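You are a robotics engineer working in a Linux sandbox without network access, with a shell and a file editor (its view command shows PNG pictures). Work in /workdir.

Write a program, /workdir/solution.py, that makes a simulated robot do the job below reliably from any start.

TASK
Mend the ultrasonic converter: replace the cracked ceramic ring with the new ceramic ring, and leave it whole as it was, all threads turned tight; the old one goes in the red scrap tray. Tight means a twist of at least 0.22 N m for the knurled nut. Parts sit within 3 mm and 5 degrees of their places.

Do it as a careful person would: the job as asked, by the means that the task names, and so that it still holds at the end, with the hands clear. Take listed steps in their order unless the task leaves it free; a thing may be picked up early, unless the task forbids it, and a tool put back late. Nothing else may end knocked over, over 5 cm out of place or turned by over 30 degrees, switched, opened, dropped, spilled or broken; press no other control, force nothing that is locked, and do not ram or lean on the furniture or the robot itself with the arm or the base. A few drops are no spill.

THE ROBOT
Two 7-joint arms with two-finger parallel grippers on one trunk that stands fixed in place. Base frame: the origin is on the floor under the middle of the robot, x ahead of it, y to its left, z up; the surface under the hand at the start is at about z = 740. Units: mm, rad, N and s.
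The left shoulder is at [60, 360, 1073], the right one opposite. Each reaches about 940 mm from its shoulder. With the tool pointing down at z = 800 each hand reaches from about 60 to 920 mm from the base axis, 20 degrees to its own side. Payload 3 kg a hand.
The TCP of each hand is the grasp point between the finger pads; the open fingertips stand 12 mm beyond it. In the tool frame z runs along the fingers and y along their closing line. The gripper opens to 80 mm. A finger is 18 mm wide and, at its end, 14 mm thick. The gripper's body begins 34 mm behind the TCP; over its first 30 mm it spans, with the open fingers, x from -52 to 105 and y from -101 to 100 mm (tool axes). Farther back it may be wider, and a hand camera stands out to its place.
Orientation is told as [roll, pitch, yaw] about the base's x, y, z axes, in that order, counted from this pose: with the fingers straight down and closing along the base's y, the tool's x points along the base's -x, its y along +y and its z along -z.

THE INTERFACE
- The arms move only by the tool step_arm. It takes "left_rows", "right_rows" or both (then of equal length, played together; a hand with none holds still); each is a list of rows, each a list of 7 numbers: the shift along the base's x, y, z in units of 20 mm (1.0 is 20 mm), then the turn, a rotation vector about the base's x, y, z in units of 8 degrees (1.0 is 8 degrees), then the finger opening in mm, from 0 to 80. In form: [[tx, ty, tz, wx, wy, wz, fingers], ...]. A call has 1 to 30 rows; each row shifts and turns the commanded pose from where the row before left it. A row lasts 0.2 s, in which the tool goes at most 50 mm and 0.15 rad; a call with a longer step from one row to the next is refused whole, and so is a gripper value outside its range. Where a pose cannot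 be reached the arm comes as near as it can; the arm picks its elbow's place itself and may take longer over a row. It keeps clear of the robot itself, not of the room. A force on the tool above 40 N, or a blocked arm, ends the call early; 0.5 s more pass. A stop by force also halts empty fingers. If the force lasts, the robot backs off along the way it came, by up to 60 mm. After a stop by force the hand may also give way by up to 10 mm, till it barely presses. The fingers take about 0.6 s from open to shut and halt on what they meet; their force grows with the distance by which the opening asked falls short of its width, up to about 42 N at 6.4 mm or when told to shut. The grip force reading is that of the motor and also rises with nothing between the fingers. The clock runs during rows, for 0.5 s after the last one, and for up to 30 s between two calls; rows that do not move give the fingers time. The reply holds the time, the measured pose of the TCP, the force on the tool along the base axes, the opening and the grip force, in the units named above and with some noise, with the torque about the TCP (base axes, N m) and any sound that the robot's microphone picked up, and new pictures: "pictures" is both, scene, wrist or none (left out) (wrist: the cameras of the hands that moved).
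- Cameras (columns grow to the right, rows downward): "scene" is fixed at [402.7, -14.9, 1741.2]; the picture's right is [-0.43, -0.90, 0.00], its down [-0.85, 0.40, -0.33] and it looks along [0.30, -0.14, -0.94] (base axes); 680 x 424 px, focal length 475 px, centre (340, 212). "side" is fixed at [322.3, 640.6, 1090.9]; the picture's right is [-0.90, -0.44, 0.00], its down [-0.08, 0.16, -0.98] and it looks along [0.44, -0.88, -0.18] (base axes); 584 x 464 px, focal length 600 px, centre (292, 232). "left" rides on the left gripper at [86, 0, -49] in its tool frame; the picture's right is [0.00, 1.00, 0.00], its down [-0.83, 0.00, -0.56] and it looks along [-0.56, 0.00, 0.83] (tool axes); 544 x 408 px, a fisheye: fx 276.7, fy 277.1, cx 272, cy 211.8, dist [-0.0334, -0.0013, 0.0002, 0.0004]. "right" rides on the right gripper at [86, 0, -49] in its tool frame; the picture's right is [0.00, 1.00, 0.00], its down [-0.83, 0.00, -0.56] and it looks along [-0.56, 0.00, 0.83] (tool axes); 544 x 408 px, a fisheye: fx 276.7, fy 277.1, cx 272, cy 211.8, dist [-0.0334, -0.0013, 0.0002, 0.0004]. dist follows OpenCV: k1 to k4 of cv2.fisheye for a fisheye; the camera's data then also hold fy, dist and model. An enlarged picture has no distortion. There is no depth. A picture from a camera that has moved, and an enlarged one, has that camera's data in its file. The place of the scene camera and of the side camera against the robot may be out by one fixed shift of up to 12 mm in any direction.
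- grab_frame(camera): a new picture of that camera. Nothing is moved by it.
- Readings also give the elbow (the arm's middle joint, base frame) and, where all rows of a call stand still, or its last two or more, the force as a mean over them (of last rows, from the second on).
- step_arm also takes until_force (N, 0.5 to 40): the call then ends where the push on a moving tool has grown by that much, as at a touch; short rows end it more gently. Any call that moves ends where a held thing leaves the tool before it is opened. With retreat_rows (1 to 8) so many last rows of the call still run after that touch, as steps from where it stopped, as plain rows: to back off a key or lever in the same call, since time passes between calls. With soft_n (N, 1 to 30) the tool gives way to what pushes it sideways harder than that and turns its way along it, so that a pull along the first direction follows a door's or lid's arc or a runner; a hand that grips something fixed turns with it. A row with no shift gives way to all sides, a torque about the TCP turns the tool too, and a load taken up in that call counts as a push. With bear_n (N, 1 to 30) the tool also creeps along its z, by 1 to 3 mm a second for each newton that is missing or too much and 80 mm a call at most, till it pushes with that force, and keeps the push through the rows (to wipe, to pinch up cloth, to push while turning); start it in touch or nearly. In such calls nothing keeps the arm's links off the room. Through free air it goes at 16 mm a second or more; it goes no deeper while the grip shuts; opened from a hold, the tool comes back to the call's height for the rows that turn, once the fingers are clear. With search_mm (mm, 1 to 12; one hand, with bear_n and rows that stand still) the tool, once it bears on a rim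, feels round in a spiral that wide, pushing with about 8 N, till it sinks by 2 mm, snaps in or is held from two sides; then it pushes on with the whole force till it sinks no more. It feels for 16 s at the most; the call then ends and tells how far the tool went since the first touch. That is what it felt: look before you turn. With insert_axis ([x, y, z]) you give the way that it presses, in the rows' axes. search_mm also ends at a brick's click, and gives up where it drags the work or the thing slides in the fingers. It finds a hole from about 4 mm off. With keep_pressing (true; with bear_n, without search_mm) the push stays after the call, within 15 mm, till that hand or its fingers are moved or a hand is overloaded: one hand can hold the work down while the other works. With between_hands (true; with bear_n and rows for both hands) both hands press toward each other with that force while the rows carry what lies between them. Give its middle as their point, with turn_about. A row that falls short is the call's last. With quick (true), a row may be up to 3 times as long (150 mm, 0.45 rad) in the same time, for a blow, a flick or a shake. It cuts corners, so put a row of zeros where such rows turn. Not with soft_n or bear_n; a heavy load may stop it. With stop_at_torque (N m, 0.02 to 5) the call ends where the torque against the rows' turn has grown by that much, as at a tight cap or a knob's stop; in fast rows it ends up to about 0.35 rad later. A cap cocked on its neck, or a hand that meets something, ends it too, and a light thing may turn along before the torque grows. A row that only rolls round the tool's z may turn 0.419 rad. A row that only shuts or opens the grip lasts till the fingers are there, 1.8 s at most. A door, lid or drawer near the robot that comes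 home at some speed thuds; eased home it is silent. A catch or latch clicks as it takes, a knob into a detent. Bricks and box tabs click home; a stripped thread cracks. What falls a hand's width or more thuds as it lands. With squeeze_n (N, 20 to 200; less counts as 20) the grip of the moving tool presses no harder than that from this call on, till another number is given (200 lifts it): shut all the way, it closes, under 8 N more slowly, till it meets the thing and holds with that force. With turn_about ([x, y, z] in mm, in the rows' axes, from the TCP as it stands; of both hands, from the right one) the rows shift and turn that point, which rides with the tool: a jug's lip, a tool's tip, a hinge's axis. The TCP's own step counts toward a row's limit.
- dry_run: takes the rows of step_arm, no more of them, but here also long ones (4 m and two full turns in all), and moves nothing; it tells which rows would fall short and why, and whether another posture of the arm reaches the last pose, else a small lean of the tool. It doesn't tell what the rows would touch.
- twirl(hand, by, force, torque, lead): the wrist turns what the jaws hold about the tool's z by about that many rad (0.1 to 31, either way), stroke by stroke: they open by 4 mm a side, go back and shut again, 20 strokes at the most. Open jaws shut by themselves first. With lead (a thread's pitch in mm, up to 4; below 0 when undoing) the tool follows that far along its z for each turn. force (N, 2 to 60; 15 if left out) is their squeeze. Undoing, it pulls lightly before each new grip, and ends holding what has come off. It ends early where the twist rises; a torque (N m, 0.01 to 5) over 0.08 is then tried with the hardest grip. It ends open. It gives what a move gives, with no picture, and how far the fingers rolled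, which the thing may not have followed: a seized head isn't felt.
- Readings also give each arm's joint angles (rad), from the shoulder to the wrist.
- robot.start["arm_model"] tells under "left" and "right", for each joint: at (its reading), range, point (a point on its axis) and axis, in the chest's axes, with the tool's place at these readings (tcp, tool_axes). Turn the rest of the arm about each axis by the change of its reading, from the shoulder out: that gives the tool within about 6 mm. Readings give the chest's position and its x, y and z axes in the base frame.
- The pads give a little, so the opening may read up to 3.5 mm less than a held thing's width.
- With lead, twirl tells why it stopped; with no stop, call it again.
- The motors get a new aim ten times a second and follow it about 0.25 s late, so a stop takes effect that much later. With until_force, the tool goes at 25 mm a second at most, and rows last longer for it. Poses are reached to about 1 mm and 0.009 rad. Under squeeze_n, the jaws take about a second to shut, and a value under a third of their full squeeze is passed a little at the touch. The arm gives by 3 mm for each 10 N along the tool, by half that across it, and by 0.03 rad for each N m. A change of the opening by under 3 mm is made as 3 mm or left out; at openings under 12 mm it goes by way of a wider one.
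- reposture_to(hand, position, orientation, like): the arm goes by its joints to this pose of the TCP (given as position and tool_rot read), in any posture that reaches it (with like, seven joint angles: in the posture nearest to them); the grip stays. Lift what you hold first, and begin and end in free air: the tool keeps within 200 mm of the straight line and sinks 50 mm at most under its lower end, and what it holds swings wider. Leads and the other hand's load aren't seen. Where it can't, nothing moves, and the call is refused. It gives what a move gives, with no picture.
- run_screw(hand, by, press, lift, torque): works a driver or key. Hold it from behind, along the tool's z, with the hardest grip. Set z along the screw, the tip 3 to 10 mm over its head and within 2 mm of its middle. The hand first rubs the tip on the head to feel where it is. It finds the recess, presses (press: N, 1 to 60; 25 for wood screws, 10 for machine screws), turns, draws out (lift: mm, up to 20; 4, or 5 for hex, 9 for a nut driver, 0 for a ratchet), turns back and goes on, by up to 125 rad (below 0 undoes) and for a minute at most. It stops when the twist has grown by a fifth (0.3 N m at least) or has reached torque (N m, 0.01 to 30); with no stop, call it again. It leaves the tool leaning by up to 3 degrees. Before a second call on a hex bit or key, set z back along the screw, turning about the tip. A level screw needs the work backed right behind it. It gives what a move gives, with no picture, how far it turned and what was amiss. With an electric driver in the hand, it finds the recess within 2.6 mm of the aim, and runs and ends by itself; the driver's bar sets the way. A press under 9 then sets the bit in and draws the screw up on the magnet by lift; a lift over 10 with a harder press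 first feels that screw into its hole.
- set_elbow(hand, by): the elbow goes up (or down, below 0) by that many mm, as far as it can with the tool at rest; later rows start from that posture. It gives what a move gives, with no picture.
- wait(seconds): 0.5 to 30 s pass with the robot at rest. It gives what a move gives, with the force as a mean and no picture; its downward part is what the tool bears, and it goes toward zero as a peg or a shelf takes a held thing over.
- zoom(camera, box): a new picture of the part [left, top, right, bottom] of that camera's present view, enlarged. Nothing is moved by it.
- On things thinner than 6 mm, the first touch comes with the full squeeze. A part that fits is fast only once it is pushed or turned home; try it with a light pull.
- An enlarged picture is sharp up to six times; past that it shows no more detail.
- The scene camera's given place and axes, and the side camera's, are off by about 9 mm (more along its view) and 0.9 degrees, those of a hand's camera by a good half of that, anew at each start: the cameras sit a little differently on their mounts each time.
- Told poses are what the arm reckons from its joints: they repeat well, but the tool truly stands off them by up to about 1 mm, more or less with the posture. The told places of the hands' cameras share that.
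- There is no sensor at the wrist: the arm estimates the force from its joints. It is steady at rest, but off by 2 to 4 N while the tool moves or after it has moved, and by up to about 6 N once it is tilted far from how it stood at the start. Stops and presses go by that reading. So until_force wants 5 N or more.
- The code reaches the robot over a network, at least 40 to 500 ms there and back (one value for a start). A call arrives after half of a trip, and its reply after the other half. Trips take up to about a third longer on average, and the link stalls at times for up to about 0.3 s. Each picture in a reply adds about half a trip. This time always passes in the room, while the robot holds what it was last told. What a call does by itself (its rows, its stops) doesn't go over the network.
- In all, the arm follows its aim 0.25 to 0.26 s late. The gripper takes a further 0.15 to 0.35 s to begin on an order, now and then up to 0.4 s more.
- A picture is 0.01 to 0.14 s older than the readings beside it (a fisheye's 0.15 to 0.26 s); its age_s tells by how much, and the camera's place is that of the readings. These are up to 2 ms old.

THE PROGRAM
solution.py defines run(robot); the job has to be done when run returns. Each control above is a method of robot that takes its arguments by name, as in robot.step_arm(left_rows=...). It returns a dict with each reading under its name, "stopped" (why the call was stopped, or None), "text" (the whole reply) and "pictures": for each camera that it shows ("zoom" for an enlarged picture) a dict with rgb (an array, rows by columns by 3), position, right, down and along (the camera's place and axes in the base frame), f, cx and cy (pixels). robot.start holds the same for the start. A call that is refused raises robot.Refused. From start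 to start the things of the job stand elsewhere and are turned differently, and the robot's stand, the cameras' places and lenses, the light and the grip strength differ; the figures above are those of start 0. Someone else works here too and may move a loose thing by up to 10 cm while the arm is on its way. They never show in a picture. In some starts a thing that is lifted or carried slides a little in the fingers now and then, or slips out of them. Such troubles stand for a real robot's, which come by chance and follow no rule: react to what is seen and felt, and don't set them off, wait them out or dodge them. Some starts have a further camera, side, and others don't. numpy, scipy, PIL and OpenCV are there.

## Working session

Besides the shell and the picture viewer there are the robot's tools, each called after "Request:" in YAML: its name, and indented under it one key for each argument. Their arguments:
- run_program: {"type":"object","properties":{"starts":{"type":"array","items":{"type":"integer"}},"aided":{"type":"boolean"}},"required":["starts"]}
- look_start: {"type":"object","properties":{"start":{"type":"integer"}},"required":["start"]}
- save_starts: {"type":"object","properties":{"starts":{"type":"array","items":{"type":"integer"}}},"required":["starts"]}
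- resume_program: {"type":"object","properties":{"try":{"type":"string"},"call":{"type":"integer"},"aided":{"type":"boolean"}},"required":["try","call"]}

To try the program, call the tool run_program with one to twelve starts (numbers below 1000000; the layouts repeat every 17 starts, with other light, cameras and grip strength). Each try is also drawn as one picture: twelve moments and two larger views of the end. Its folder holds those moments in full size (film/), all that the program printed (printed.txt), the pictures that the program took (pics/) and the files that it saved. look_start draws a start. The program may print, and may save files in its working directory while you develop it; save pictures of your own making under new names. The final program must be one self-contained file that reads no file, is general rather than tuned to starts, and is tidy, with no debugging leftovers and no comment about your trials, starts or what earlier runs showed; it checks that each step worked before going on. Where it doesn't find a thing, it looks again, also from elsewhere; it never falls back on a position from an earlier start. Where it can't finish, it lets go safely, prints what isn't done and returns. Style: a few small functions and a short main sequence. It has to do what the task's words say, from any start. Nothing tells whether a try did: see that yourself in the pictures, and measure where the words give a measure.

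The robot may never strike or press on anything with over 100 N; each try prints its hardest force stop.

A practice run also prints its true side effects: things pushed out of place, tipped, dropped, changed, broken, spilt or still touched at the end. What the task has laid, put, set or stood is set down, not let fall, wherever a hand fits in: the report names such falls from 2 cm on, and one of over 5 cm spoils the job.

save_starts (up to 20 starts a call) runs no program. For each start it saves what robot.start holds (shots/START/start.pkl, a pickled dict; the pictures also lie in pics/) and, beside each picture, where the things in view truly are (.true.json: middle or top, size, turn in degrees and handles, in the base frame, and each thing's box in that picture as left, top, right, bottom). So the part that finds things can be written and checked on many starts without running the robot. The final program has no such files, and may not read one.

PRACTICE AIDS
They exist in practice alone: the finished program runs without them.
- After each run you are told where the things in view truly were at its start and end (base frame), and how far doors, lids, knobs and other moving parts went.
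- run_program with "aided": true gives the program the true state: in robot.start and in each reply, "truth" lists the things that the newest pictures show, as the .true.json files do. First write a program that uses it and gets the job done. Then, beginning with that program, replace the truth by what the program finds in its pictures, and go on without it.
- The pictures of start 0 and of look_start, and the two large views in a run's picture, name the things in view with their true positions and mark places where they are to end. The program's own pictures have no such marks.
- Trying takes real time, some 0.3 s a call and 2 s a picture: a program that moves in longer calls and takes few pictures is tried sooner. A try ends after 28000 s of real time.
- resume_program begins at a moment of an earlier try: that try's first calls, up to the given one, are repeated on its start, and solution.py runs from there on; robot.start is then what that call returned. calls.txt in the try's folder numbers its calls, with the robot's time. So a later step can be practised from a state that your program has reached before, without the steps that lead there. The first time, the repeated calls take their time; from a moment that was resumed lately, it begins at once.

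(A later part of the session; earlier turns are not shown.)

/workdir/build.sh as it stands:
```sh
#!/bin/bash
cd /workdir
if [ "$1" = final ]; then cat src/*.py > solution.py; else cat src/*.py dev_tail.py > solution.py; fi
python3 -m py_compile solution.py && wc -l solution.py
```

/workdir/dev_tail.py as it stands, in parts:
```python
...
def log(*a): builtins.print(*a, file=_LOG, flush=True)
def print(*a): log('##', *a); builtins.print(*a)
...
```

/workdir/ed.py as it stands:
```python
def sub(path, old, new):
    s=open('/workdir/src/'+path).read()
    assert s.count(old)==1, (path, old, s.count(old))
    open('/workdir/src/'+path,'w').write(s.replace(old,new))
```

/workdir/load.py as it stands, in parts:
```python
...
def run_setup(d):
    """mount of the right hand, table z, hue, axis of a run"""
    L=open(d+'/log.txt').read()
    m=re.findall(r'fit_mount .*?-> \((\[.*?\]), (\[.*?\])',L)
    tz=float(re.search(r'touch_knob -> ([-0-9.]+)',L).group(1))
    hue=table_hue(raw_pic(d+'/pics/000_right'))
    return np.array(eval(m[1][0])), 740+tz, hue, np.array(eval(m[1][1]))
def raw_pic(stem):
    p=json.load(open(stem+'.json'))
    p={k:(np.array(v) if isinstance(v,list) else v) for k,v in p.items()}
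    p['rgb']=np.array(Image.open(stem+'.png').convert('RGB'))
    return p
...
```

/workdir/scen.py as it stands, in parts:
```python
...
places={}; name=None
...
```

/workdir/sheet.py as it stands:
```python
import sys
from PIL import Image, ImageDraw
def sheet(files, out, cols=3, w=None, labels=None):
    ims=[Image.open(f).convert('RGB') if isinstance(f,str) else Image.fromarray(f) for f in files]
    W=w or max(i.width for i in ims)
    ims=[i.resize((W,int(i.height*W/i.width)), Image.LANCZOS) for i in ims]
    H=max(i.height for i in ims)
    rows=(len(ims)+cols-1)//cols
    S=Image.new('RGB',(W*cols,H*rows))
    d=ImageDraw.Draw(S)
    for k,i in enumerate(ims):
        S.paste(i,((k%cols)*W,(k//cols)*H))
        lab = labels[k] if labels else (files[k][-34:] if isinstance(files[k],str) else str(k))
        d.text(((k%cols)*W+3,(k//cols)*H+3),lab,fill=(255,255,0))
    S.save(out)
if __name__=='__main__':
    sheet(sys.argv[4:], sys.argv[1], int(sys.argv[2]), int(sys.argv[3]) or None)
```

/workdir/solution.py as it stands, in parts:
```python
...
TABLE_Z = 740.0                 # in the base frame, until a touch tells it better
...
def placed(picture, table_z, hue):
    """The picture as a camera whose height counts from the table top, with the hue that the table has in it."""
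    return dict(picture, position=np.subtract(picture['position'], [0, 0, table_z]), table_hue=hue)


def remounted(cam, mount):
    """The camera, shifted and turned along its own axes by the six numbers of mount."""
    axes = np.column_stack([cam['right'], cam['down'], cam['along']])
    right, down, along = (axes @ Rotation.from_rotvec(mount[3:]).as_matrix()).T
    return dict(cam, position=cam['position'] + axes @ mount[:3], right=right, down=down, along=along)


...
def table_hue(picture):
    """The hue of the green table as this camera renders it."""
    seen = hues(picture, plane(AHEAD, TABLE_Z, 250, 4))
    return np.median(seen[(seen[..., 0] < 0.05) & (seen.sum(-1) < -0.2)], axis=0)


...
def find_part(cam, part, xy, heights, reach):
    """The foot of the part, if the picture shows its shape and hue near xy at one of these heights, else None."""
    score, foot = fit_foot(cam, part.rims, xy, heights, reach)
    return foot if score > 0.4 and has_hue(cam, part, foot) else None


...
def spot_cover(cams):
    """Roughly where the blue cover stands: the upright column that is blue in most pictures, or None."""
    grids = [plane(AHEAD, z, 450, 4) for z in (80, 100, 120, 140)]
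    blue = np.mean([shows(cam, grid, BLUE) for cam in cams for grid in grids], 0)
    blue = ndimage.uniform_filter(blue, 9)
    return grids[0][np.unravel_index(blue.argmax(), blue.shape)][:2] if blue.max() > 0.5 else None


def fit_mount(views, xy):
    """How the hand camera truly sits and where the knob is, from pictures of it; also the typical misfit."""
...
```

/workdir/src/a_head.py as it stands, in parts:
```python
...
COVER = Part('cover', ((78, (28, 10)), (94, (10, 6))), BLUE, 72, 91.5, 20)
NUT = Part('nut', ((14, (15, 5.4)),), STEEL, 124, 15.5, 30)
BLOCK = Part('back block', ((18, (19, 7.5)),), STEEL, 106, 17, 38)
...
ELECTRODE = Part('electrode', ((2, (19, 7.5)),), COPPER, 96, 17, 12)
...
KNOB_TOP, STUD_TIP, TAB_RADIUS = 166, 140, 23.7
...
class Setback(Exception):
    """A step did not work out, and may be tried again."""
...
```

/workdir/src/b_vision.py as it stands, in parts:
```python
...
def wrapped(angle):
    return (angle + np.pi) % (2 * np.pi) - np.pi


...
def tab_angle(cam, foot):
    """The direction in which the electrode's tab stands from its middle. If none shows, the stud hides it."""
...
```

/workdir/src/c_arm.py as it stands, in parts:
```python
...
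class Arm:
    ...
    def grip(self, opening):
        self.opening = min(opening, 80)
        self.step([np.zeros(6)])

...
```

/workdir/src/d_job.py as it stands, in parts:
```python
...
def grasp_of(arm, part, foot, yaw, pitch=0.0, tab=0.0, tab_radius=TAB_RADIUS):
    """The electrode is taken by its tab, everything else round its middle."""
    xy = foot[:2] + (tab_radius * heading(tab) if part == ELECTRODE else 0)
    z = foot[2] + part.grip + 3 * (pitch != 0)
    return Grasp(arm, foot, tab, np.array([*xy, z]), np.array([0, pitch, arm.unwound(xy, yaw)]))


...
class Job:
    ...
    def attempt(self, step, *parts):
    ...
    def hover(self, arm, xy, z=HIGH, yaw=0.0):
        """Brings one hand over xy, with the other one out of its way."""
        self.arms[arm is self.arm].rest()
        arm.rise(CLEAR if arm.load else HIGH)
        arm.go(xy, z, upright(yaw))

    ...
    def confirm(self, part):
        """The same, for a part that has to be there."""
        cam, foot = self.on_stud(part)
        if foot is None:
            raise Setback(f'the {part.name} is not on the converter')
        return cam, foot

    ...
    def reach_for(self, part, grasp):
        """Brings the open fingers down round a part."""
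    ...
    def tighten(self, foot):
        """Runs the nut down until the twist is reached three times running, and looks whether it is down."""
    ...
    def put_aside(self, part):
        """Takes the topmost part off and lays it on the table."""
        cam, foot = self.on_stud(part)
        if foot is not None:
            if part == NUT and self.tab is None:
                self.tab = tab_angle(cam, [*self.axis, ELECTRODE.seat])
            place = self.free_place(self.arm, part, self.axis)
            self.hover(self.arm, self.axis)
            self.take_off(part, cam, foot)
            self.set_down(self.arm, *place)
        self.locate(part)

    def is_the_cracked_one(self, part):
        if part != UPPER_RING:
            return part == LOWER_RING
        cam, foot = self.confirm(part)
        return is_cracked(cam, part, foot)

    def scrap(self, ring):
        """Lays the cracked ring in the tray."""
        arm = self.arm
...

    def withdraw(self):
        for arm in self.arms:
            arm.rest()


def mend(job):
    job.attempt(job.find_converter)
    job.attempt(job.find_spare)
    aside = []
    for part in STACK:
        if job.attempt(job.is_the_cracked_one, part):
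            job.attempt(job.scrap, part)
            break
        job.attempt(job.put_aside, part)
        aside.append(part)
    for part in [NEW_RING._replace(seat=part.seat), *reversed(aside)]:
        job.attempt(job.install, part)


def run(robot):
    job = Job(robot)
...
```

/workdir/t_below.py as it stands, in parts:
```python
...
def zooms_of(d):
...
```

```bash
cd /workdir && cat > t_align.py <<'EOF'
exec(open('t_below.py').read().split("if __name__")[0])
R=[]
for d in sorted(glob.glob('runs/02[4-7]_*')+glob.glob('runs/039_*')+glob.glob('runs/04[01]_*')):
    first=last=efoot=None
    try:
      for ctx,f,get,rims,score,foot in zooms_of(d):
        if ctx and ctx[0]=='put_aside nut' and ctx[-1].startswith('on_stud') and first is None: first=get(); nfoot=foot
        if ctx and ctx[0]=='install electrode' and len(ctx)>1 and ctx[1].startswith('confirm'): efoot=foot; ecam=get()
        if ctx and ctx[0]=='install back block' and len(ctx)>1 and ctx[1].startswith('confirm'): last=get()
    except Exception as e: continue
    if last is None or efoot is None: continue
    axis=run_setup(d)[3]
    L=open(d+'/log.txt').read()
    m=re.findall(r'electrode \S+ z9[567] y(\S+)',L)
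    tr=float(m[-1])%360 if m else np.nan
    a=lambda c,xy: np.degrees(tab_angle(c,np.array([*xy[:2],96.])))
    r=[a(first,axis),a(first,nfoot),a(ecam,efoot),a(last,axis),a(last,efoot),tr]; R.append(r)
    print(d[5:].ljust(14),'first axis %.1f nut %.1f | placed %.1f | after block: axis %.1f own %.1f | true %.0f'%tuple(r))
R=np.array(R); print(R[:,0].mean(),R[:,0].std(),R[:,1].mean(),R[:,1].std())
k=~np.isnan(R[:,5]); print('axis',np.mean((R[:,3]-R[:,0]+180-R[:,5])[k]),np.std((R[:,3]-R[:,0]+180-R[:,5])[k]),'own',np.mean((R[:,4]-R[:,5])[k]),np.std((R[:,4]-R[:,5])[k]))
EOF
python3 t_align.py
```

```text
027_start27    first axis 179.5 nut 180.0 | placed 179.2 | after block: axis 180.2 own 180.2 | true 181
027_start28    first axis 179.8 nut 179.8 | placed 178.5 | after block: axis 180.2 own 178.5 | true 179
027_start30    first axis 179.5 nut 180.2 | placed 179.8 | after block: axis 177.2 own 179.2 | true 179
027_start35    first axis 180.0 nut 180.2 | placed 179.8 | after block: axis 173.0 own 174.0 | true 173
027_start36    first axis 179.8 nut 179.8 | placed 182.0 | after block: axis 180.2 own 181.8 | true 181
027_start37    first axis 179.8 nut 180.0 | placed 179.2 | after block: axis 178.0 own 179.8 | true 180
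027_start38    first axis 179.8 nut 179.8 | placed 180.2 | after block: axis 179.5 own 180.8 | true 181
027_start39    first axis 179.8 nut 179.8 | placed 179.2 | after block: axis 178.2 own 179.2 | true 179
027_start40    first axis 180.2 nut 180.5 | placed 180.5 | after block: axis 178.8 own 179.0 | true 178
027_start50    first axis 179.8 nut 179.8 | placed 179.0 | after block: axis 177.8 own 178.8 | true 179
027_start51    first axis 179.8 nut 179.8 | placed 179.5 | after block: axis 177.2 own 179.2 | true 180
039_start1     first axis 179.8 nut 179.5 | placed 179.5 | after block: axis 181.2 own 180.0 | true nan
039_start100   first axis 180.0 nut 180.5 | placed 181.5 | after block: axis 179.0 own 180.0 | true nan
039_start505   first axis 180.0 nut 180.2 | placed 180.2 | after block: axis 180.8 own 180.0 | true nan
039_start508   first axis 179.5 nut 179.8 | placed 179.8 | after block: axis 178.5 own 179.8 | true nan
039_start518   first axis 180.2 nut 180.0 | placed 179.2 | after block: axis 179.5 own 178.8 | true nan
039_start522   first axis 180.0 nut 180.0 | placed 180.0 | after block: axis 180.2 own 180.2 | true nan
039_start531   first axis 180.2 nut 180.2 | placed 180.2 | after block: axis 178.8 own 179.8 | true nan
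039_start537   first axis 180.2 nut 180.0 | placed 179.5 | after block: axis 180.0 own 179.5 | true nan
039_start548   first axis 179.5 nut 179.5 | placed 179.5 | after block: axis 178.5 own 180.0 | true nan
039_start554   first axis 179.5 nut 180.0 | placed 180.2 | after block: axis 179.2 own 181.0 | true nan
039_start557   first axis 179.5 nut 180.0 | placed 180.2 | after block: axis 180.0 own 179.8 | true nan
039_start559   first axis 179.8 nut 180.0 | placed 179.0 | after block: axis 178.0 own 179.2 | true nan
040_start112   first axis 179.8 nut 180.0 | placed 178.8 | after block: axis 177.8 own 179.8 | true nan
040_start113   first axis 179.8 nut 180.0 | placed 181.0 | after block: axis 179.0 own 180.8 | true nan
040_start114   first axis 179.5 nut 179.8 | placed 177.8 | after block: axis 176.2 own 177.0 | true nan
040_start115   first axis 180.2 nut 180.2 | placed 180.0 | after block: axis 179.0 own 180.5 | true nan
040_start116   first axis 179.2 nut 180.0 | placed 178.8 | after block: axis 178.8 own 178.2 | true nan
040_start117   first axis 180.0 nut 180.2 | placed 180.5 | after block: axis 180.0 own 180.8 | true nan
040_start118   first axis 180.0 nut 180.0 | placed 180.0 | after block: axis 178.2 own 178.8 | true nan
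040_start119   first axis 180.2 nut 180.0 | placed 179.8 | after block: axis 180.2 own 180.2 | true nan
040_start120   first axis 180.0 nut 180.0 | placed 178.8 | after block: axis 176.5 own 178.5 | true nan
040_start121   first axis 180.2 nut 180.5 | placed 180.2 | after block: axis 179.8 own 180.2 | true nan
040_start122   first axis 179.5 nut 179.8 | placed 178.8 | after block: axis 178.0 own 177.2 | true nan
040_start123   first axis 179.8 nut 180.2 | placed 180.2 | after block: axis 180.0 own 180.5 | true nan
041_start124   first axis 180.0 nut 180.0 | placed 179.2 | after block: axis 178.2 own 178.5 | true nan
041_start125   first axis 179.5 nut 180.0 | placed 179.5 | after block: axis 178.8 own 179.0 | true nan
041_start126   first axis 180.2 nut 180.0 | placed 180.0 | after block: axis 179.5 own 179.8 | true nan
041_start127   first axis 179.2 nut 180.0 | placed 179.2 | after block: axis 179.8 own 179.2 | true nan
041_start128   first axis 181.5 nut 180.5 | placed 182.0 | after block: axis 180.8 own 181.5 | true nan
041_start129   first axis 180.0 nut 180.0 | placed 179.8 | after block: axis 178.8 own 179.8 | true nan
041_start130   first axis 179.0 nut 179.5 | placed 179.8 | after block: axis 178.5 own 179.8 | true nan
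041_start131   first axis 179.2 nut 179.8 | placed 178.5 | after block: axis 182.2 own 181.2 | true nan
041_start132   first axis 179.8 nut 179.8 | placed 179.0 | after block: axis 177.8 own 178.8 | true nan
041_start133   first axis 179.8 nut 180.0 | placed 179.0 | after block: axis 178.8 own 179.8 | true nan
041_start134   first axis 180.0 nut 180.2 | placed 180.0 | after block: axis 178.8 own 180.8 | true nan
041_start135   first axis 180.2 nut 180.2 | placed 181.2 | after block: axis 179.2 own 181.2 | true nan
179.8404255319149 0.39755078597988736 180.0 0.2526455763199491
axis -0.6363636363636545 1.0464422212019435 own 0.04545454545454804 0.6199173498629922
```

```bash
cd /workdir && cat > /tmp/e6.py <<'EOF'
from ed import sub
sub('d_job.py', "self.tab = tab_angle(cam, [*self.axis, ELECTRODE.seat])", "self.tab = tab_angle(cam, [*foot[:2], ELECTRODE.seat])")
sub('d_job.py', """        cam, foot = self.confirm(part)
        if part == NUT:
            self.tighten(foot)
""", """        cam, foot = self.confirm(part)
        self.places[part.name] = foot[:2]
        if part == NUT:
            self.tighten(foot)
""")
sub('d_job.py', """    def withdraw(self):
""", """    def align_tab(self):
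        \"\"\"Looks whether the electrode has turned under the parts laid on it, and pinches its tab back into line.\"\"\"
        arm, foot = self.arm, np.array([*self.places.get(ELECTRODE.name, self.axis), ELECTRODE.seat])
        beside_rings = grasp_of(arm, ELECTRODE, foot, self.tab + np.pi, tab=self.tab, tab_radius=TAB_RADIUS + 6)
        for allowed in (0.04, 0.055, 0.07):
            cam, _ = self.confirm(BLOCK)
            if abs(wrapped(tab_angle(cam, foot) - self.tab)) < allowed:
                return
            self.reach_for(ELECTRODE, beside_rings)
            arm.grip(0)
            arm.grip(ELECTRODE.width + 10)
        raise Setback('the electrode stays turned')

    def withdraw(self):
""")
sub('d_job.py', """        job.attempt(job.install, part)
""", """        job.attempt(job.install, part)
        if part == BLOCK:
            job.attempt(job.align_tab)
""")
EOF
PYTHONPATH=. python3 /tmp/e6.py; cat scen.py; ls scen; cat scen/rest.py; grep -n -B4 "^> install nut" runs/041_start131/log.txt | cut -c1-150
```

```text
"""scen.py RUN CALL BODYFILE: solution.py that takes up the state of RUN at CALL and runs BODYFILE's scenario(job)"""
import sys,re,subprocess
exec(open('load.py').read())
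run,call,body=sys.argv[1],int(sys.argv[2]),sys.argv[3]
L=open(run+'/log.txt').read().split('\n')
end=[i for i,l in enumerate(L) if re.match(r'\s+%d '%call,l)][0]
T='\n'.join(L[:end+6])
m=re.findall(r'fit_mount .*?-> \((\[.*?\]), (\[.*?\])',T)
tz=float(re.search(r'touch_knob -> ([-0-9.]+)',T).group(1))
tab=re.search(r'\n== tab_angle .*?-> ([0-9.]+)',T)
hue=[table_hue(raw_pic(run+'/pics/000_'+s)).tolist() for s in ('right','left')]
places={}; name=None
for l in L[:end+6]:
    k=re.match(r'>+ locate (.*)',l)
    if k: name=k.group(1).strip()
    k=re.match(r'=+ locate -> \((\[.*?\])',l)
    if k: places[name]=eval(k.group(1))[:2]
subprocess.run('./build.sh')
open('solution.py','a').write(f'''

table_hue = lambda p: np.zeros(2)
def mend(job):
    for arm, mount, hue in zip(job.arms, ({m[1][0]}, {m[2][0]}), {hue}):
        arm.mount, arm.table_z, arm.table_hue = np.array(mount), 740 + {tz}, np.array(hue)
        arm.note(arm.reply, halted=True)
        arm.opening = round(arm.reply[arm.side + '_gripper_width'])
    job.axis, job.tab = np.array({m[1][1]}), {tab.group(1) if tab else None}
    job.places = {{n: np.array(xy) for n, xy in {places}.items()}}
    scenario(job)
_Job_init = Job.__init__
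def _init(self, robot):
    robot.start = dict(robot.start, pictures={{'right': None, 'left': None}})
    global placed
    keep = placed; placed = lambda *a: None
    _Job_init(self, robot); placed = keep
Job.__init__ = _init
'''+open(body).read())
print(places)
flip_e.py
left_gives.py
offset.py
rest.py
tmp.py
def scenario(job):
    for part in PARTS:
        job.attempt(job.install, part)
603-       351 zoom
604-==== fit_foot ((18, (19, 7.5))) [770.0, -59.5] -> (0.64, [769.5, -59.3, 106.0]) 0.4s
605-=== on_stud -> (., [769.5, -59.3, 106.0]) 
606-== confirm -> (., [769.5, -59.3, 106.0]) 
607:> install nut
```

```bash
cd /workdir && awk '/^> install electrode/{f=1} f&&/^== confirm/{print; exit}' runs/041_start131/log.txt; cat > scen/twist.py <<'EOF'
def scenario(job):
    arm = job.arm
    job.places['electrode'] = np.array([770.4, -59.9])
    job.tab = np.pi
    foot = np.array([*job.places['electrode'], 96.0])
    for off in (0.13, -0.13, 0.22, -0.08, 0.07):
        log('> twist', off)
        job.hover(arm, job.axis)
        job.reach_for(ELECTRODE, grasp_of(arm, ELECTRODE, foot, job.tab + np.pi + off, tab=job.tab + off, tab_radius=30))
        arm.grip(0); arm.grip(22)
        job.attempt(job.align_tab)
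    for part in (NUT, COVER):
        job.attempt(job.install, part)
EOF
python3 scen.py runs/041_start131 351 scen/twist.py
```

```text
== confirm -> (., [770.4, -59.9, 96.0]) 
1038 solution.py
{'new ring': [663.9, -62.3], 'cover': [630.0, 71.4], 'nut': [619.1, -128.4], 'back block': [610.4, -328.1], 'upper ring': [609.7, -207.9], 'electrode': [820.9, -368.6], 'lower ring': [707.9, -247.5]}
```

Request:
resume_program:
  try: "runs/041_start131"
  call: 351
  aided: true

```text
start 131: the program ran to its end; ended at 1327 s after 193 calls; force stops 0; side effects: none; picture: runs/042_start131/film.png
truly, at the start (base frame, mm): ceramic ring middle [664.0, -63.0, 744.0], turned -67.0 degrees; converter cover middle [770.0, -60.0, 859.0], turned -90.0 degrees; red scrap tray top [710.0, -250.0, 744.0], turned -90.0 degrees; scrap tray middle [710.0, -250.0, 755.0], turned -90.0 degrees
truly, at the end (base frame, mm): ceramic ring middle [771.0, -60.0, 832.0], turned -65.0 degrees; converter cover middle [770.0, -60.0, 859.0], turned -90.0 degrees; cracked ceramic ring middle [708.0, -249.0, 748.0], turned -92.0 degrees; red scrap tray top [710.0, -250.0, 744.0], turned -90.0 degrees; scrap tray middle [710.0, -250.0, 755.0], turned -90.0 degrees
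The converter is mended.
```

```bash
cd /workdir && grep -v "zoom$" runs/042_start131/log.txt | awk '/^> install nut/{exit} 1' | grep "^> \|true\|tab_angle\|1x->0 \|stopped" | sed -E 's/ \| (nut|cover|cracked|tray)[^|]*//g' | cut -c1-200; grep "true" runs/042_start131/log.txt | tail -2 | cut -c1-220
```

```text
> twist 0.13
> reach_for electrode Grasp(right [770.4, -59.9, 96.0] [740.7, -63.8, 113.0] [0.0, 0.0, 7.4])
         6 t=836 r step_ 1x->0  p=[740.8, -64.4, 114.1] r=[-0.5, 0.0, 7.1] F=[-0.6, -1.9, 2.9] w=11.2/43.2   
> align_tab
           true ring 771,-60 z88 y-66 | electrode 768,-61 z96 y-174 | ring 770,-61 z98 y-87 | block 770,-60 z106 y-84| cover 630,70 z0 y-90| tray 710,-250 z0 y-90
== tab_angle [770.4, -59.9, 96.0] -> 3.25 0.1s
        16 t=853 r step_ 1x->0  p=[740.7, -60.1, 113.5] r=[-0.2, 0.3, -0.3] F=[0.7, 1.2, 0.9] w=11.2/42.7   
           true ring 771,-60 z88 y-67 | electrode 768,-60 z96 y-179 | ring 770,-60 z98 y-91 | block 770,-59 z106 y-88| cover 630,70 z0 y-90| tray 710,-250 z0 y-90
== tab_angle [770.4, -59.9, 96.0] -> 3.11 0.1s
> twist -0.13
> reach_for electrode Grasp(right [770.4, -59.9, 96.0] [740.7, -56.0, 113.0] [0.0, 0.0, -7.4])
        27 t=870 r step_ 1x->0  p=[740.3, -56.1, 113.8] r=[0.2, 0.4, -7.5] F=[1.7, 1.4, 3.3] w=11.2/43.6   
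> align_tab
           true ring 771,-60 z88 y-70 | electrode 768,-59 z96 y174 | ring 770,-60 z98 y-96 | block 770,-59 z106 y-92| cover 630,70 z0 y-90| tray 710,-250 z0 y-90
== tab_angle [770.4, -59.9, 96.0] -> 2.98 0.1s
        37 t=886 r step_ 1x->0  p=[740.7, -59.6, 113.4] r=[0.1, 0.2, 0.4] F=[0.7, 1.0, 1.9] w=11.2/43.1   
           true ring 771,-60 z88 y-69 | electrode 768,-61 z96 y177 | ring 770,-61 z98 y-93 | block 770,-60 z106 y-90| cover 630,70 z0 y-90| tray 710,-250 z0 y-90
== tab_angle [770.4, -59.9, 96.0] -> 3.09 0.1s
> twist 0.22
> reach_for electrode Grasp(right [770.4, -59.9, 96.0] [741.1, -66.4, 113.0] [0.0, 0.0, 12.6])
        48 t=903 r step_ 1x->0  p=[741.3, -66.3, 113.9] r=[0.4, 0.3, 12.6] F=[-1.9, -0.1, 2.4] w=11.2/42.5   
> align_tab
           true ring 771,-60 z88 y-63 | electrode 768,-62 z96 y-171 | ring 770,-61 z98 y-83 | block 769,-61 z106 y-81| cover 630,70 z0 y-90| tray 710,-250 z0 y-90
== tab_angle [770.4, -59.9, 96.0] -> 3.32 0.1s
        58 t=920 r step_ 1x->0  p=[740.7, -59.5, 113.4] r=[0.0, 0.0, -0.3] F=[-0.8, -0.8, 1.0] w=11.2/43.0   
           true ring 771,-60 z88 y-66 | electrode 768,-60 z96 y-180 | ring 770,-60 z98 y-90 | block 769,-60 z106 y-88| cover 630,70 z0 y-90| tray 710,-250 z0 y-90
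== tab_angle [770.4, -59.9, 96.0] -> 3.08 0.1s
        68 t=936 r step_ 1x->0  p=[740.6, -59.2, 113.2] r=[0.1, 0.1, 0.2] F=[0.2, 0.7, 1.7] w=11.2/43.2   
           true ring 771,-60 z88 y-66 | electrode 768,-60 z96 y179 | ring 770,-60 z98 y-91 | block 769,-60 z106 y-88| cover 630,70 z0 y-90| tray 710,-250 z0 y-90
== tab_angle [770.4, -59.9, 96.0] -> 3.08 0.1s
> twist -0.08
> reach_for electrode Grasp(right [770.4, -59.9, 96.0] [740.5, -57.5, 113.0] [0.0, 0.0, -4.6])
        79 t=953 r step_ 1x->0  p=[740.4, -57.3, 114.3] r=[0.1, 0.0, -4.2] F=[0.4, 0.4, 4.2] w=10.9/42.9   
> align_tab
           true ring 771,-60 z88 y-68 | electrode 768,-59 z96 y176 | ring 770,-60 z98 y-93 | block 769,-60 z106 y-90| cover 630,70 z0 y-90| tray 710,-250 z0 y-90
== tab_angle [770.4, -59.9, 96.0] -> 3.02 0.1s
        89 t=969 r step_ 1x->0  p=[741.1, -60.3, 114.4] r=[0.0, 0.4, -0.1] F=[-1.0, -2.0, 3.5] w=10.9/43.6   
           true ring 771,-60 z88 y-66 | electrode 768,-60 z96 y180 | ring 770,-60 z98 y-91 | block 769,-60 z106 y-88| cover 630,70 z0 y-90| tray 710,-250 z0 y-90
== tab_angle [770.4, -59.9, 96.0] -> 3.11 0.1s
> twist 0.07
> reach_for electrode Grasp(right [770.4, -59.9, 96.0] [740.5, -62.0, 113.0] [0.0, 0.0, 4.0])
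       100 t=987 r step_ 1x->0  p=[740.5, -61.9, 114.7] r=[0.0, -0.1, 4.2] F=[1.8, -1.3, 1.1] w=10.9/42.6   
> align_tab
           true ring 771,-60 z88 y-65 | electrode 768,-61 z96 y-179 | ring 770,-60 z98 y-90 | block 769,-60 z106 y-88| cover 630,70 z0 y-90| tray 710,-250 z0 y-90
== tab_angle [770.4, -59.9, 96.0] -> 3.15 0.1s
           true ring 771,-60 z88 y-65 | electrode 768,-61 z96 y-179 | ring 770,-60 z98 y-90 | block 769,-60 z106 y-88 | nut 770,-60 z124 y-98 | cover 630,70 z0 y-90 | cracked 708,-249 z4 y-92 | tray 710,-250 z0 y-90
           true ring 771,-60 z88 y-65 | cover 770,-60 z73 y-90 | cracked 708,-249 z4 y-92 | tray 710,-250 z0 y-90
```

```bash
cd /workdir && sed -i 's/for allowed in (0.04, 0.055, 0.07):/for allowed in (0.04, 0.06, 0.08):/' src/d_job.py && ./build.sh final && awk 'length>120' solution.py && tail -75 solution.py && rm -rf src_bak_043 && cp -r src src_bak_043
```

```text
984 solution.py
        cam, foot = self.on_stud(ring)
        if foot is None:
            self.pick(ring, self.bring_near(ring))
        else:
            self.take_off(ring, cam, foot)
        self.hover(arm, arm.towards(middle), CLEAR)
        whole = arm.look()
        if spot_tray(whole) is None or distance(spot_tray(whole), middle) > 10:
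            middle, room = self.find_tray()
        turn = plan_grasp([arm], room, ring, np.array([*middle, TRAY_FLOOR]), pitches=[0]).turn
        self.set_down(arm, middle, turn, floor=TRAY_FLOOR)
        if distance(self.locate(ring)[0][:2], self.find_tray()[0]) > 40:
            raise Setback('the cracked ring is not in the tray')

    def install(self, part):
        """Puts a part in its place in the converter, and makes it fast if it is the nut or the cover."""
        if distance(self.places[part.name], self.axis) > 30 or self.on_stud(part)[1] is None:
            self.pick(part, self.bring_near(part))
            self.put_on(part)
        cam, foot = self.confirm(part)
        self.places[part.name] = foot[:2]
        if part == NUT:
            self.tighten(foot)
        elif part == COVER:
            self.press_cover()
        elif foot[2] > part.seat + 2.5 or part == ELECTRODE and abs(wrapped(tab_angle(cam, foot) - self.tab)) > 0.05:
            self.take_off(part, cam, foot)
            self.put_on(part)
            raise Setback(f'the {part.name} did not sit right')

    def align_tab(self):
        """Looks whether the electrode has turned under the parts laid on it, and pinches its tab back into line."""
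        arm, foot = self.arm, np.array([*self.places.get(ELECTRODE.name, self.axis), ELECTRODE.seat])
        beside_rings = grasp_of(arm, ELECTRODE, foot, self.tab + np.pi, tab=self.tab, tab_radius=TAB_RADIUS + 6)
        for allowed in (0.04, 0.06, 0.08):
            cam, _ = self.confirm(BLOCK)
            if abs(wrapped(tab_angle(cam, foot) - self.tab)) < allowed:
                return
            self.reach_for(ELECTRODE, beside_rings)
            arm.grip(0)
            arm.grip(ELECTRODE.width + 10)
        raise Setback('the electrode stays turned')

    def withdraw(self):
        for arm in self.arms:
            arm.rest()


def mend(job):
    job.attempt(job.find_converter)
    job.attempt(job.find_spare)
    aside = []
    for part in STACK:
        if job.attempt(job.is_the_cracked_one, part):
            job.attempt(job.scrap, part)
            break
        job.attempt(job.put_aside, part)
        aside.append(part)
    for part in [NEW_RING._replace(seat=part.seat), *reversed(aside)]:
        job.attempt(job.install, part)
        if part == BLOCK:
            job.attempt(job.align_tab)


def run(robot):
    job = Job(robot)
    try:
        mend(job)
        print('The converter is mended.')
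    except Unfinished as step:
        print(f'Not done: the job got no further than "{step}".')
    try:
        job.attempt(job.withdraw)
    except Unfinished:
        print('Not done: the hands could not be taken back.')
```

Request:
run_program:
  starts: [136,137,138,139,140,141,142,143,144,145,146,147]

```text
start 136: the program ran to its end; ended at 1055 s after 440 calls; force stops 0; side effects: none; picture: runs/043_start136/film.png
truly, at the start (base frame, mm): ceramic ring middle [671.0, 67.0, 744.0], turned -70.0 degrees; converter cover middle [770.0, -60.0, 859.0], turned -90.0 degrees; red scrap tray top [710.0, -250.0, 744.0], turned -90.0 degrees; scrap tray middle [710.0, -250.0, 755.0], turned -90.0 degrees
truly, at the end (base frame, mm): ceramic ring middle [770.0, -61.0, 832.0], turned -50.0 degrees; converter cover middle [770.0, -60.0, 859.0], turned -90.0 degrees; cracked ceramic ring middle [709.0, -251.0, 748.0], turned -90.0 degrees; red scrap tray top [710.0, -250.0, 744.0], turned -90.0 degrees; scrap tray middle [710.0, -250.0, 755.0], turned -90.0 degrees
The converter is mended.

start 137: the program ran to its end; ended at 1064 s after 465 calls; force stops 0; side effects: none; picture: runs/043_start137/film.png
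truly, at the start (base frame, mm): ceramic ring middle [776.0, 140.0, 744.0], turned 171.0 degrees; converter cover middle [770.0, -60.0, 859.0], turned -90.0 degrees; red scrap tray top [710.0, -250.0, 744.0], turned -90.0 degrees
truly, at the end (base frame, mm): ceramic ring middle [771.0, -60.0, 832.0], turned 171.0 degrees; converter cover middle [770.0, -60.0, 859.0], turned -90.0 degrees; cracked ceramic ring middle [708.0, -251.0, 748.0], turned -90.0 degrees; red scrap tray top [710.0, -250.0, 744.0], turned -90.0 degrees; scrap tray middle [710.0, -250.0, 755.0], turned -90.0 degrees
The converter is mended.

start 138: the program ran to its end; ended at 1222 s after 483 calls; force stops 0; side effects: none; picture: runs/043_start138/film.png
truly, at the start (base frame, mm): ceramic ring middle [739.0, 91.0, 744.0], turned 44.0 degrees; converter cover middle [770.0, -60.0, 859.0], turned -90.0 degrees; red scrap tray top [710.0, -250.0, 744.0], turned -90.0 degrees; scrap tray middle [710.0, -250.0, 755.0], turned -90.0 degrees
truly, at the end (base frame, mm): ceramic ring middle [771.0, -60.0, 832.0], turned 95.0 degrees; converter cover middle [770.0, -60.0, 859.0], turned -91.0 degrees; cracked ceramic ring middle [706.0, -251.0, 748.0], turned -91.0 degrees; red scrap tray top [710.0, -250.0, 744.0], turned -90.0 degrees; scrap tray middle [710.0, -250.0, 755.0], turned -90.0 degrees
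Setback: the upper ring slipped from the fingers
The converter is mended.

start 139: the program ran to its end; ended at 1316 s after 547 calls; force stops 0; side effects: none; picture: runs/043_start139/film.png
truly, at the start (base frame, mm): ceramic ring middle [669.0, 180.0, 744.0], turned -176.0 degrees; converter cover middle [770.0, -10.0, 859.0], turned -90.0 degrees; red scrap tray top [710.0, -200.0, 744.0], turned -90.0 degrees; scrap tray middle [710.0, -200.0, 755.0], turned -90.0 degrees
truly, at the end (base frame, mm): ceramic ring middle [770.0, -10.0, 832.0], turned -159.0 degrees; converter cover middle [770.0, -10.0, 859.0], turned -91.0 degrees; cracked ceramic ring middle [709.0, -202.0, 748.0], turned -93.0 degrees; red scrap tray top [710.0, -200.0, 744.0], turned -90.0 degrees; scrap tray middle [710.0, -200.0, 755.0], turned -90.0 degrees
Setback: the new ring is no longer where it was
Setback: the electrode came up with the upper ring
Setback: the electrode came up with the upper ring
The converter is mended.

start 140: the program ran to its end; ended at 1117 s after 465 calls; force stops 0; side effects: none; picture: runs/043_start140/film.png
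truly, at the start (base frame, mm): ceramic ring middle [819.0, -30.0, 744.0], turned -139.0 degrees; converter cover middle [770.0, -160.0, 859.0], turned -90.0 degrees; red scrap tray top [710.0, -350.0, 744.0], turned -90.0 degrees; scrap tray middle [710.0, -350.0, 755.0], turned -90.0 degrees
truly, at the end (base frame, mm): ceramic ring middle [771.0, -160.0, 832.0], turned -168.0 degrees; converter cover middle [770.0, -160.0, 859.0], turned -90.0 degrees; cracked ceramic ring middle [709.0, -351.0, 748.0], turned -89.0 degrees; red scrap tray top [710.0, -350.0, 744.0], turned -90.0 degrees; scrap tray middle [710.0, -350.0, 755.0], turned -90.0 degrees
The converter is mended.

start 141: the program ran to its end; ended at 1151 s after 466 calls; force stops 0; side effects: none; picture: runs/043_start141/film.png
truly, at the start (base frame, mm): ceramic ring middle [741.0, 94.0, 744.0], turned -89.0 degrees; converter cover middle [770.0, -60.0, 859.0], turned -90.0 degrees; red scrap tray top [710.0, -250.0, 744.0], turned -90.0 degrees; scrap tray middle [710.0, -250.0, 755.0], turned -90.0 degrees
truly, at the end (base frame, mm): ceramic ring middle [771.0, -60.0, 832.0], turned -40.0 degrees; converter cover middle [770.0, -60.0, 859.0], turned -90.0 degrees; cracked ceramic ring middle [709.0, -251.0, 748.0], turned -89.0 degrees; red scrap tray top [710.0, -250.0, 744.0], turned -90.0 degrees; scrap tray middle [710.0, -250.0, 755.0], turned -90.0 degrees
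The converter is mended.

start 142: the program ran to its end; ended at 1182 s after 513 calls; force stops 0; side effects: none; picture: runs/043_start142/film.png
truly, at the start (base frame, mm): ceramic ring middle [696.0, 144.0, 744.0], turned -123.0 degrees; converter cover middle [770.0, -60.0, 859.0], turned -90.0 degrees; red scrap tray top [640.0, -3.0, 744.0], turned 30.0 degrees
truly, at the end (base frame, mm): ceramic ring middle [771.0, -60.0, 832.0], turned -132.0 degrees; converter cover middle [770.0, -60.0, 859.0], turned -90.0 degrees; cracked ceramic ring middle [640.0, -2.0, 748.0], turned -110.0 degrees; red scrap tray top [640.0, -3.0, 744.0], turned 30.0 degrees
Setback: the electrode is no longer where it was
Setback: the electrode did not sit right
The converter is mended.

start 143: the program ran to its end; ended at 1036 s after 467 calls; force stops 0; side effects: none; picture: runs/043_start143/film.png
truly, at the start (base frame, mm): ceramic ring middle [777.0, 212.0, 744.0], turned 102.0 degrees; converter cover middle [770.0, -10.0, 859.0], turned -90.0 degrees; red scrap tray top [710.0, -200.0, 744.0], turned -90.0 degrees; scrap tray middle [710.0, -200.0, 755.0], turned -90.0 degrees
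truly, at the end (base frame, mm): ceramic ring middle [770.0, -11.0, 832.0], turned 105.0 degrees; converter cover middle [770.0, -10.0, 859.0], turned -90.0 degrees; cracked ceramic ring middle [707.0, -202.0, 748.0], turned -89.0 degrees; red scrap tray top [710.0, -200.0, 744.0], turned -90.0 degrees; scrap tray middle [710.0, -200.0, 755.0], turned -90.0 degrees
The converter is mended.

start 144: the program ran to its end; ended at 1107 s after 500 calls; force stops 0; side effects: none; picture: runs/043_start144/film.png
truly, at the start (base frame, mm): ceramic ring middle [766.0, 78.0, 744.0], turned 59.0 degrees; converter cover middle [770.0, -60.0, 859.0], turned -90.0 degrees; red scrap tray top [710.0, -250.0, 744.0], turned -90.0 degrees
truly, at the end (base frame, mm): ceramic ring middle [770.0, -60.0, 832.0], turned 137.0 degrees; converter cover middle [770.0, -60.0, 859.0], turned -90.0 degrees; cracked ceramic ring middle [709.0, -250.0, 748.0], turned -88.0 degrees; red scrap tray top [710.0, -250.0, 744.0], turned -90.0 degrees; scrap tray middle [710.0, -250.0, 755.0], turned -90.0 degrees
Setback: the upper ring is no longer where it was
The converter is mended.

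start 145: the program ran to its end; ended at 1028 s after 466 calls; force stops 0; side effects: none; picture: runs/043_start145/film.png
truly, at the start (base frame, mm): ceramic ring middle [651.0, 210.0, 744.0], turned -149.0 degrees; converter cover middle [770.0, -10.0, 859.0], turned -90.0 degrees; red scrap tray top [710.0, -200.0, 744.0], turned -90.0 degrees
truly, at the end (base frame, mm): ceramic ring middle [770.0, -11.0, 832.0], turned -180.0 degrees; converter cover middle [770.0, -10.0, 859.0], turned -90.0 degrees; cracked ceramic ring middle [708.0, -199.0, 748.0], turned -89.0 degrees; red scrap tray top [710.0, -200.0, 744.0], turned -90.0 degrees; scrap tray middle [710.0, -200.0, 755.0], turned -90.0 degrees
The converter is mended.

start 146: the program ran to its end; ended at 1102 s after 466 calls; force stops 0; side effects: none; picture: runs/043_start146/film.png
truly, at the start (base frame, mm): ceramic ring middle [743.0, 110.0, 744.0], turned -167.0 degrees; converter cover middle [770.0, -10.0, 859.0], turned -90.0 degrees; red scrap tray top [710.0, -200.0, 744.0], turned -90.0 degrees; scrap tray middle [710.0, -200.0, 755.0], turned -90.0 degrees
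truly, at the end (base frame, mm): ceramic ring middle [771.0, -10.0, 832.0], turned -52.0 degrees; converter cover middle [770.0, -10.0, 859.0], turned -89.0 degrees; cracked ceramic ring middle [708.0, -201.0, 748.0], turned -89.0 degrees; red scrap tray top [710.0, -200.0, 744.0], turned -90.0 degrees; scrap tray middle [710.0, -200.0, 755.0], turned -90.0 degrees
The converter is mended.

start 147: the program ran to its end; ended at 1200 s after 482 calls; force stops 0; side effects: none; picture: runs/043_start147/film.png
truly, at the start (base frame, mm): ceramic ring middle [772.0, 114.0, 744.0], turned -171.0 degrees; converter cover middle [770.0, -60.0, 859.0], turned -90.0 degrees; red scrap tray top [710.0, -250.0, 744.0], turned -90.0 degrees; scrap tray middle [710.0, -250.0, 755.0], turned -90.0 degrees
truly, at the end (base frame, mm): ceramic ring middle [771.0, -60.0, 832.0], turned -171.0 degrees; converter cover middle [770.0, -60.0, 859.0], turned -90.0 degrees; cracked ceramic ring middle [706.0, -251.0, 748.0], turned -89.0 degrees; red scrap tray top [710.0, -250.0, 744.0], turned -90.0 degrees; scrap tray middle [710.0, -250.0, 755.0], turned -90.0 degrees
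Setback: the new ring is no longer where it was
The converter is mended.
```

```bash
cd /workdir && cat src/*.py | cmp - solution.py && cmp solution.py runs/043_start147/solution.py && echo "final build = the one that ran" && cat > t_last.py <<'EOF'
exec(open('load.py').read())
num=lambda f:int(f.split('/')[-1].split('_')[0])
stacks,ends=[],[]
for d in sorted(glob.glob('runs/043_*')):
    hue=table_hue(raw_pic(d+'/pics/000_right'))
    rough=spot_cover([placed(p,TABLE_Z,table_hue(p)) for p in (raw_pic(f[:-4]) for f in glob.glob(d+'/pics/000_*.png'))])
    zs=sorted(glob.glob(d+'/pics/*_zoom.png'),key=num)
    mount,axis,mis=fit_mount([placed(raw_pic(f[:-4]),740,hue) for f in zs[:8]],rough)
    for f in zs[::-1][:8]:
        cam=remounted(placed(raw_pic(f[:-4]),740,hue),mount)
        foot=find_part(cam,NUT,axis,np.arange(120,140),3)
        if foot is not None: break
    calls=open(d+'/calls.txt').read()
    print(d[5:],'nut foot',None if foot is None else foot.round(1),'tab %.1f'%np.degrees(tab_angle(cam,np.array([*axis,96.]))),'twirls',calls.count('twirl'),f[-12:])
    stacks.append(f)
    im=Image.open(d+'/film.png').crop((0,600,640,1000)); e=f'v/end{d[-3:]}.png'; im.save(e); ends.append(e)
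os.system('python3 sheet.py v/a.png 4 370 '+' '.join(stacks))
os.system('python3 sheet.py v/b.png 3 520 '+' '.join(ends))
EOF
python3 t_last.py; grep -n twirl runs/043_start147/calls.txt
```

```text
final build = the one that ran
043_start136 nut foot [769.6 -60.2 125. ] tab 179.5 twirls 8 442_zoom.png
043_start137 nut foot [769.  -59.9 124. ] tab 176.5 twirls 8 470_zoom.png
043_start138 nut foot [771.5 -60.1 124. ] tab 179.5 twirls 8 492_zoom.png
043_start139 nut foot [769.3 -10.7 125. ] tab 180.5 twirls 8 558_zoom.png
043_start140 nut foot [ 768.8 -159.3  125. ] tab 181.0 twirls 8 472_zoom.png
043_start141 nut foot [770.2 -60.8 125. ] tab 179.0 twirls 8 475_zoom.png
043_start142 nut foot [769.8 -59.4 124. ] tab 178.0 twirls 8 521_zoom.png
043_start143 nut foot [769.3 -11.2 125. ] tab 180.0 twirls 8 472_zoom.png
043_start144 nut foot [769.6 -58.9 124. ] tab 180.5 twirls 8 507_zoom.png
043_start145 nut foot [770.3  -9.  124. ] tab 178.5 twirls 8 471_zoom.png
043_start146 nut foot [770.1 -10.2 124. ] tab 178.0 twirls 8 472_zoom.png
043_start147 nut foot [768.8 -60.9 124. ] tab 177.2 twirls 8 490_zoom.png
144:144 309.7 s twirl
150:150 382.0 s twirl
156:156 437.7 s twirl
430:430 991.7 s twirl
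432:432 1061.0 s twirl
434:434 1102.0 s twirl
436:436 1116.1 s twirl
438:438 1130.3 s twirl
```

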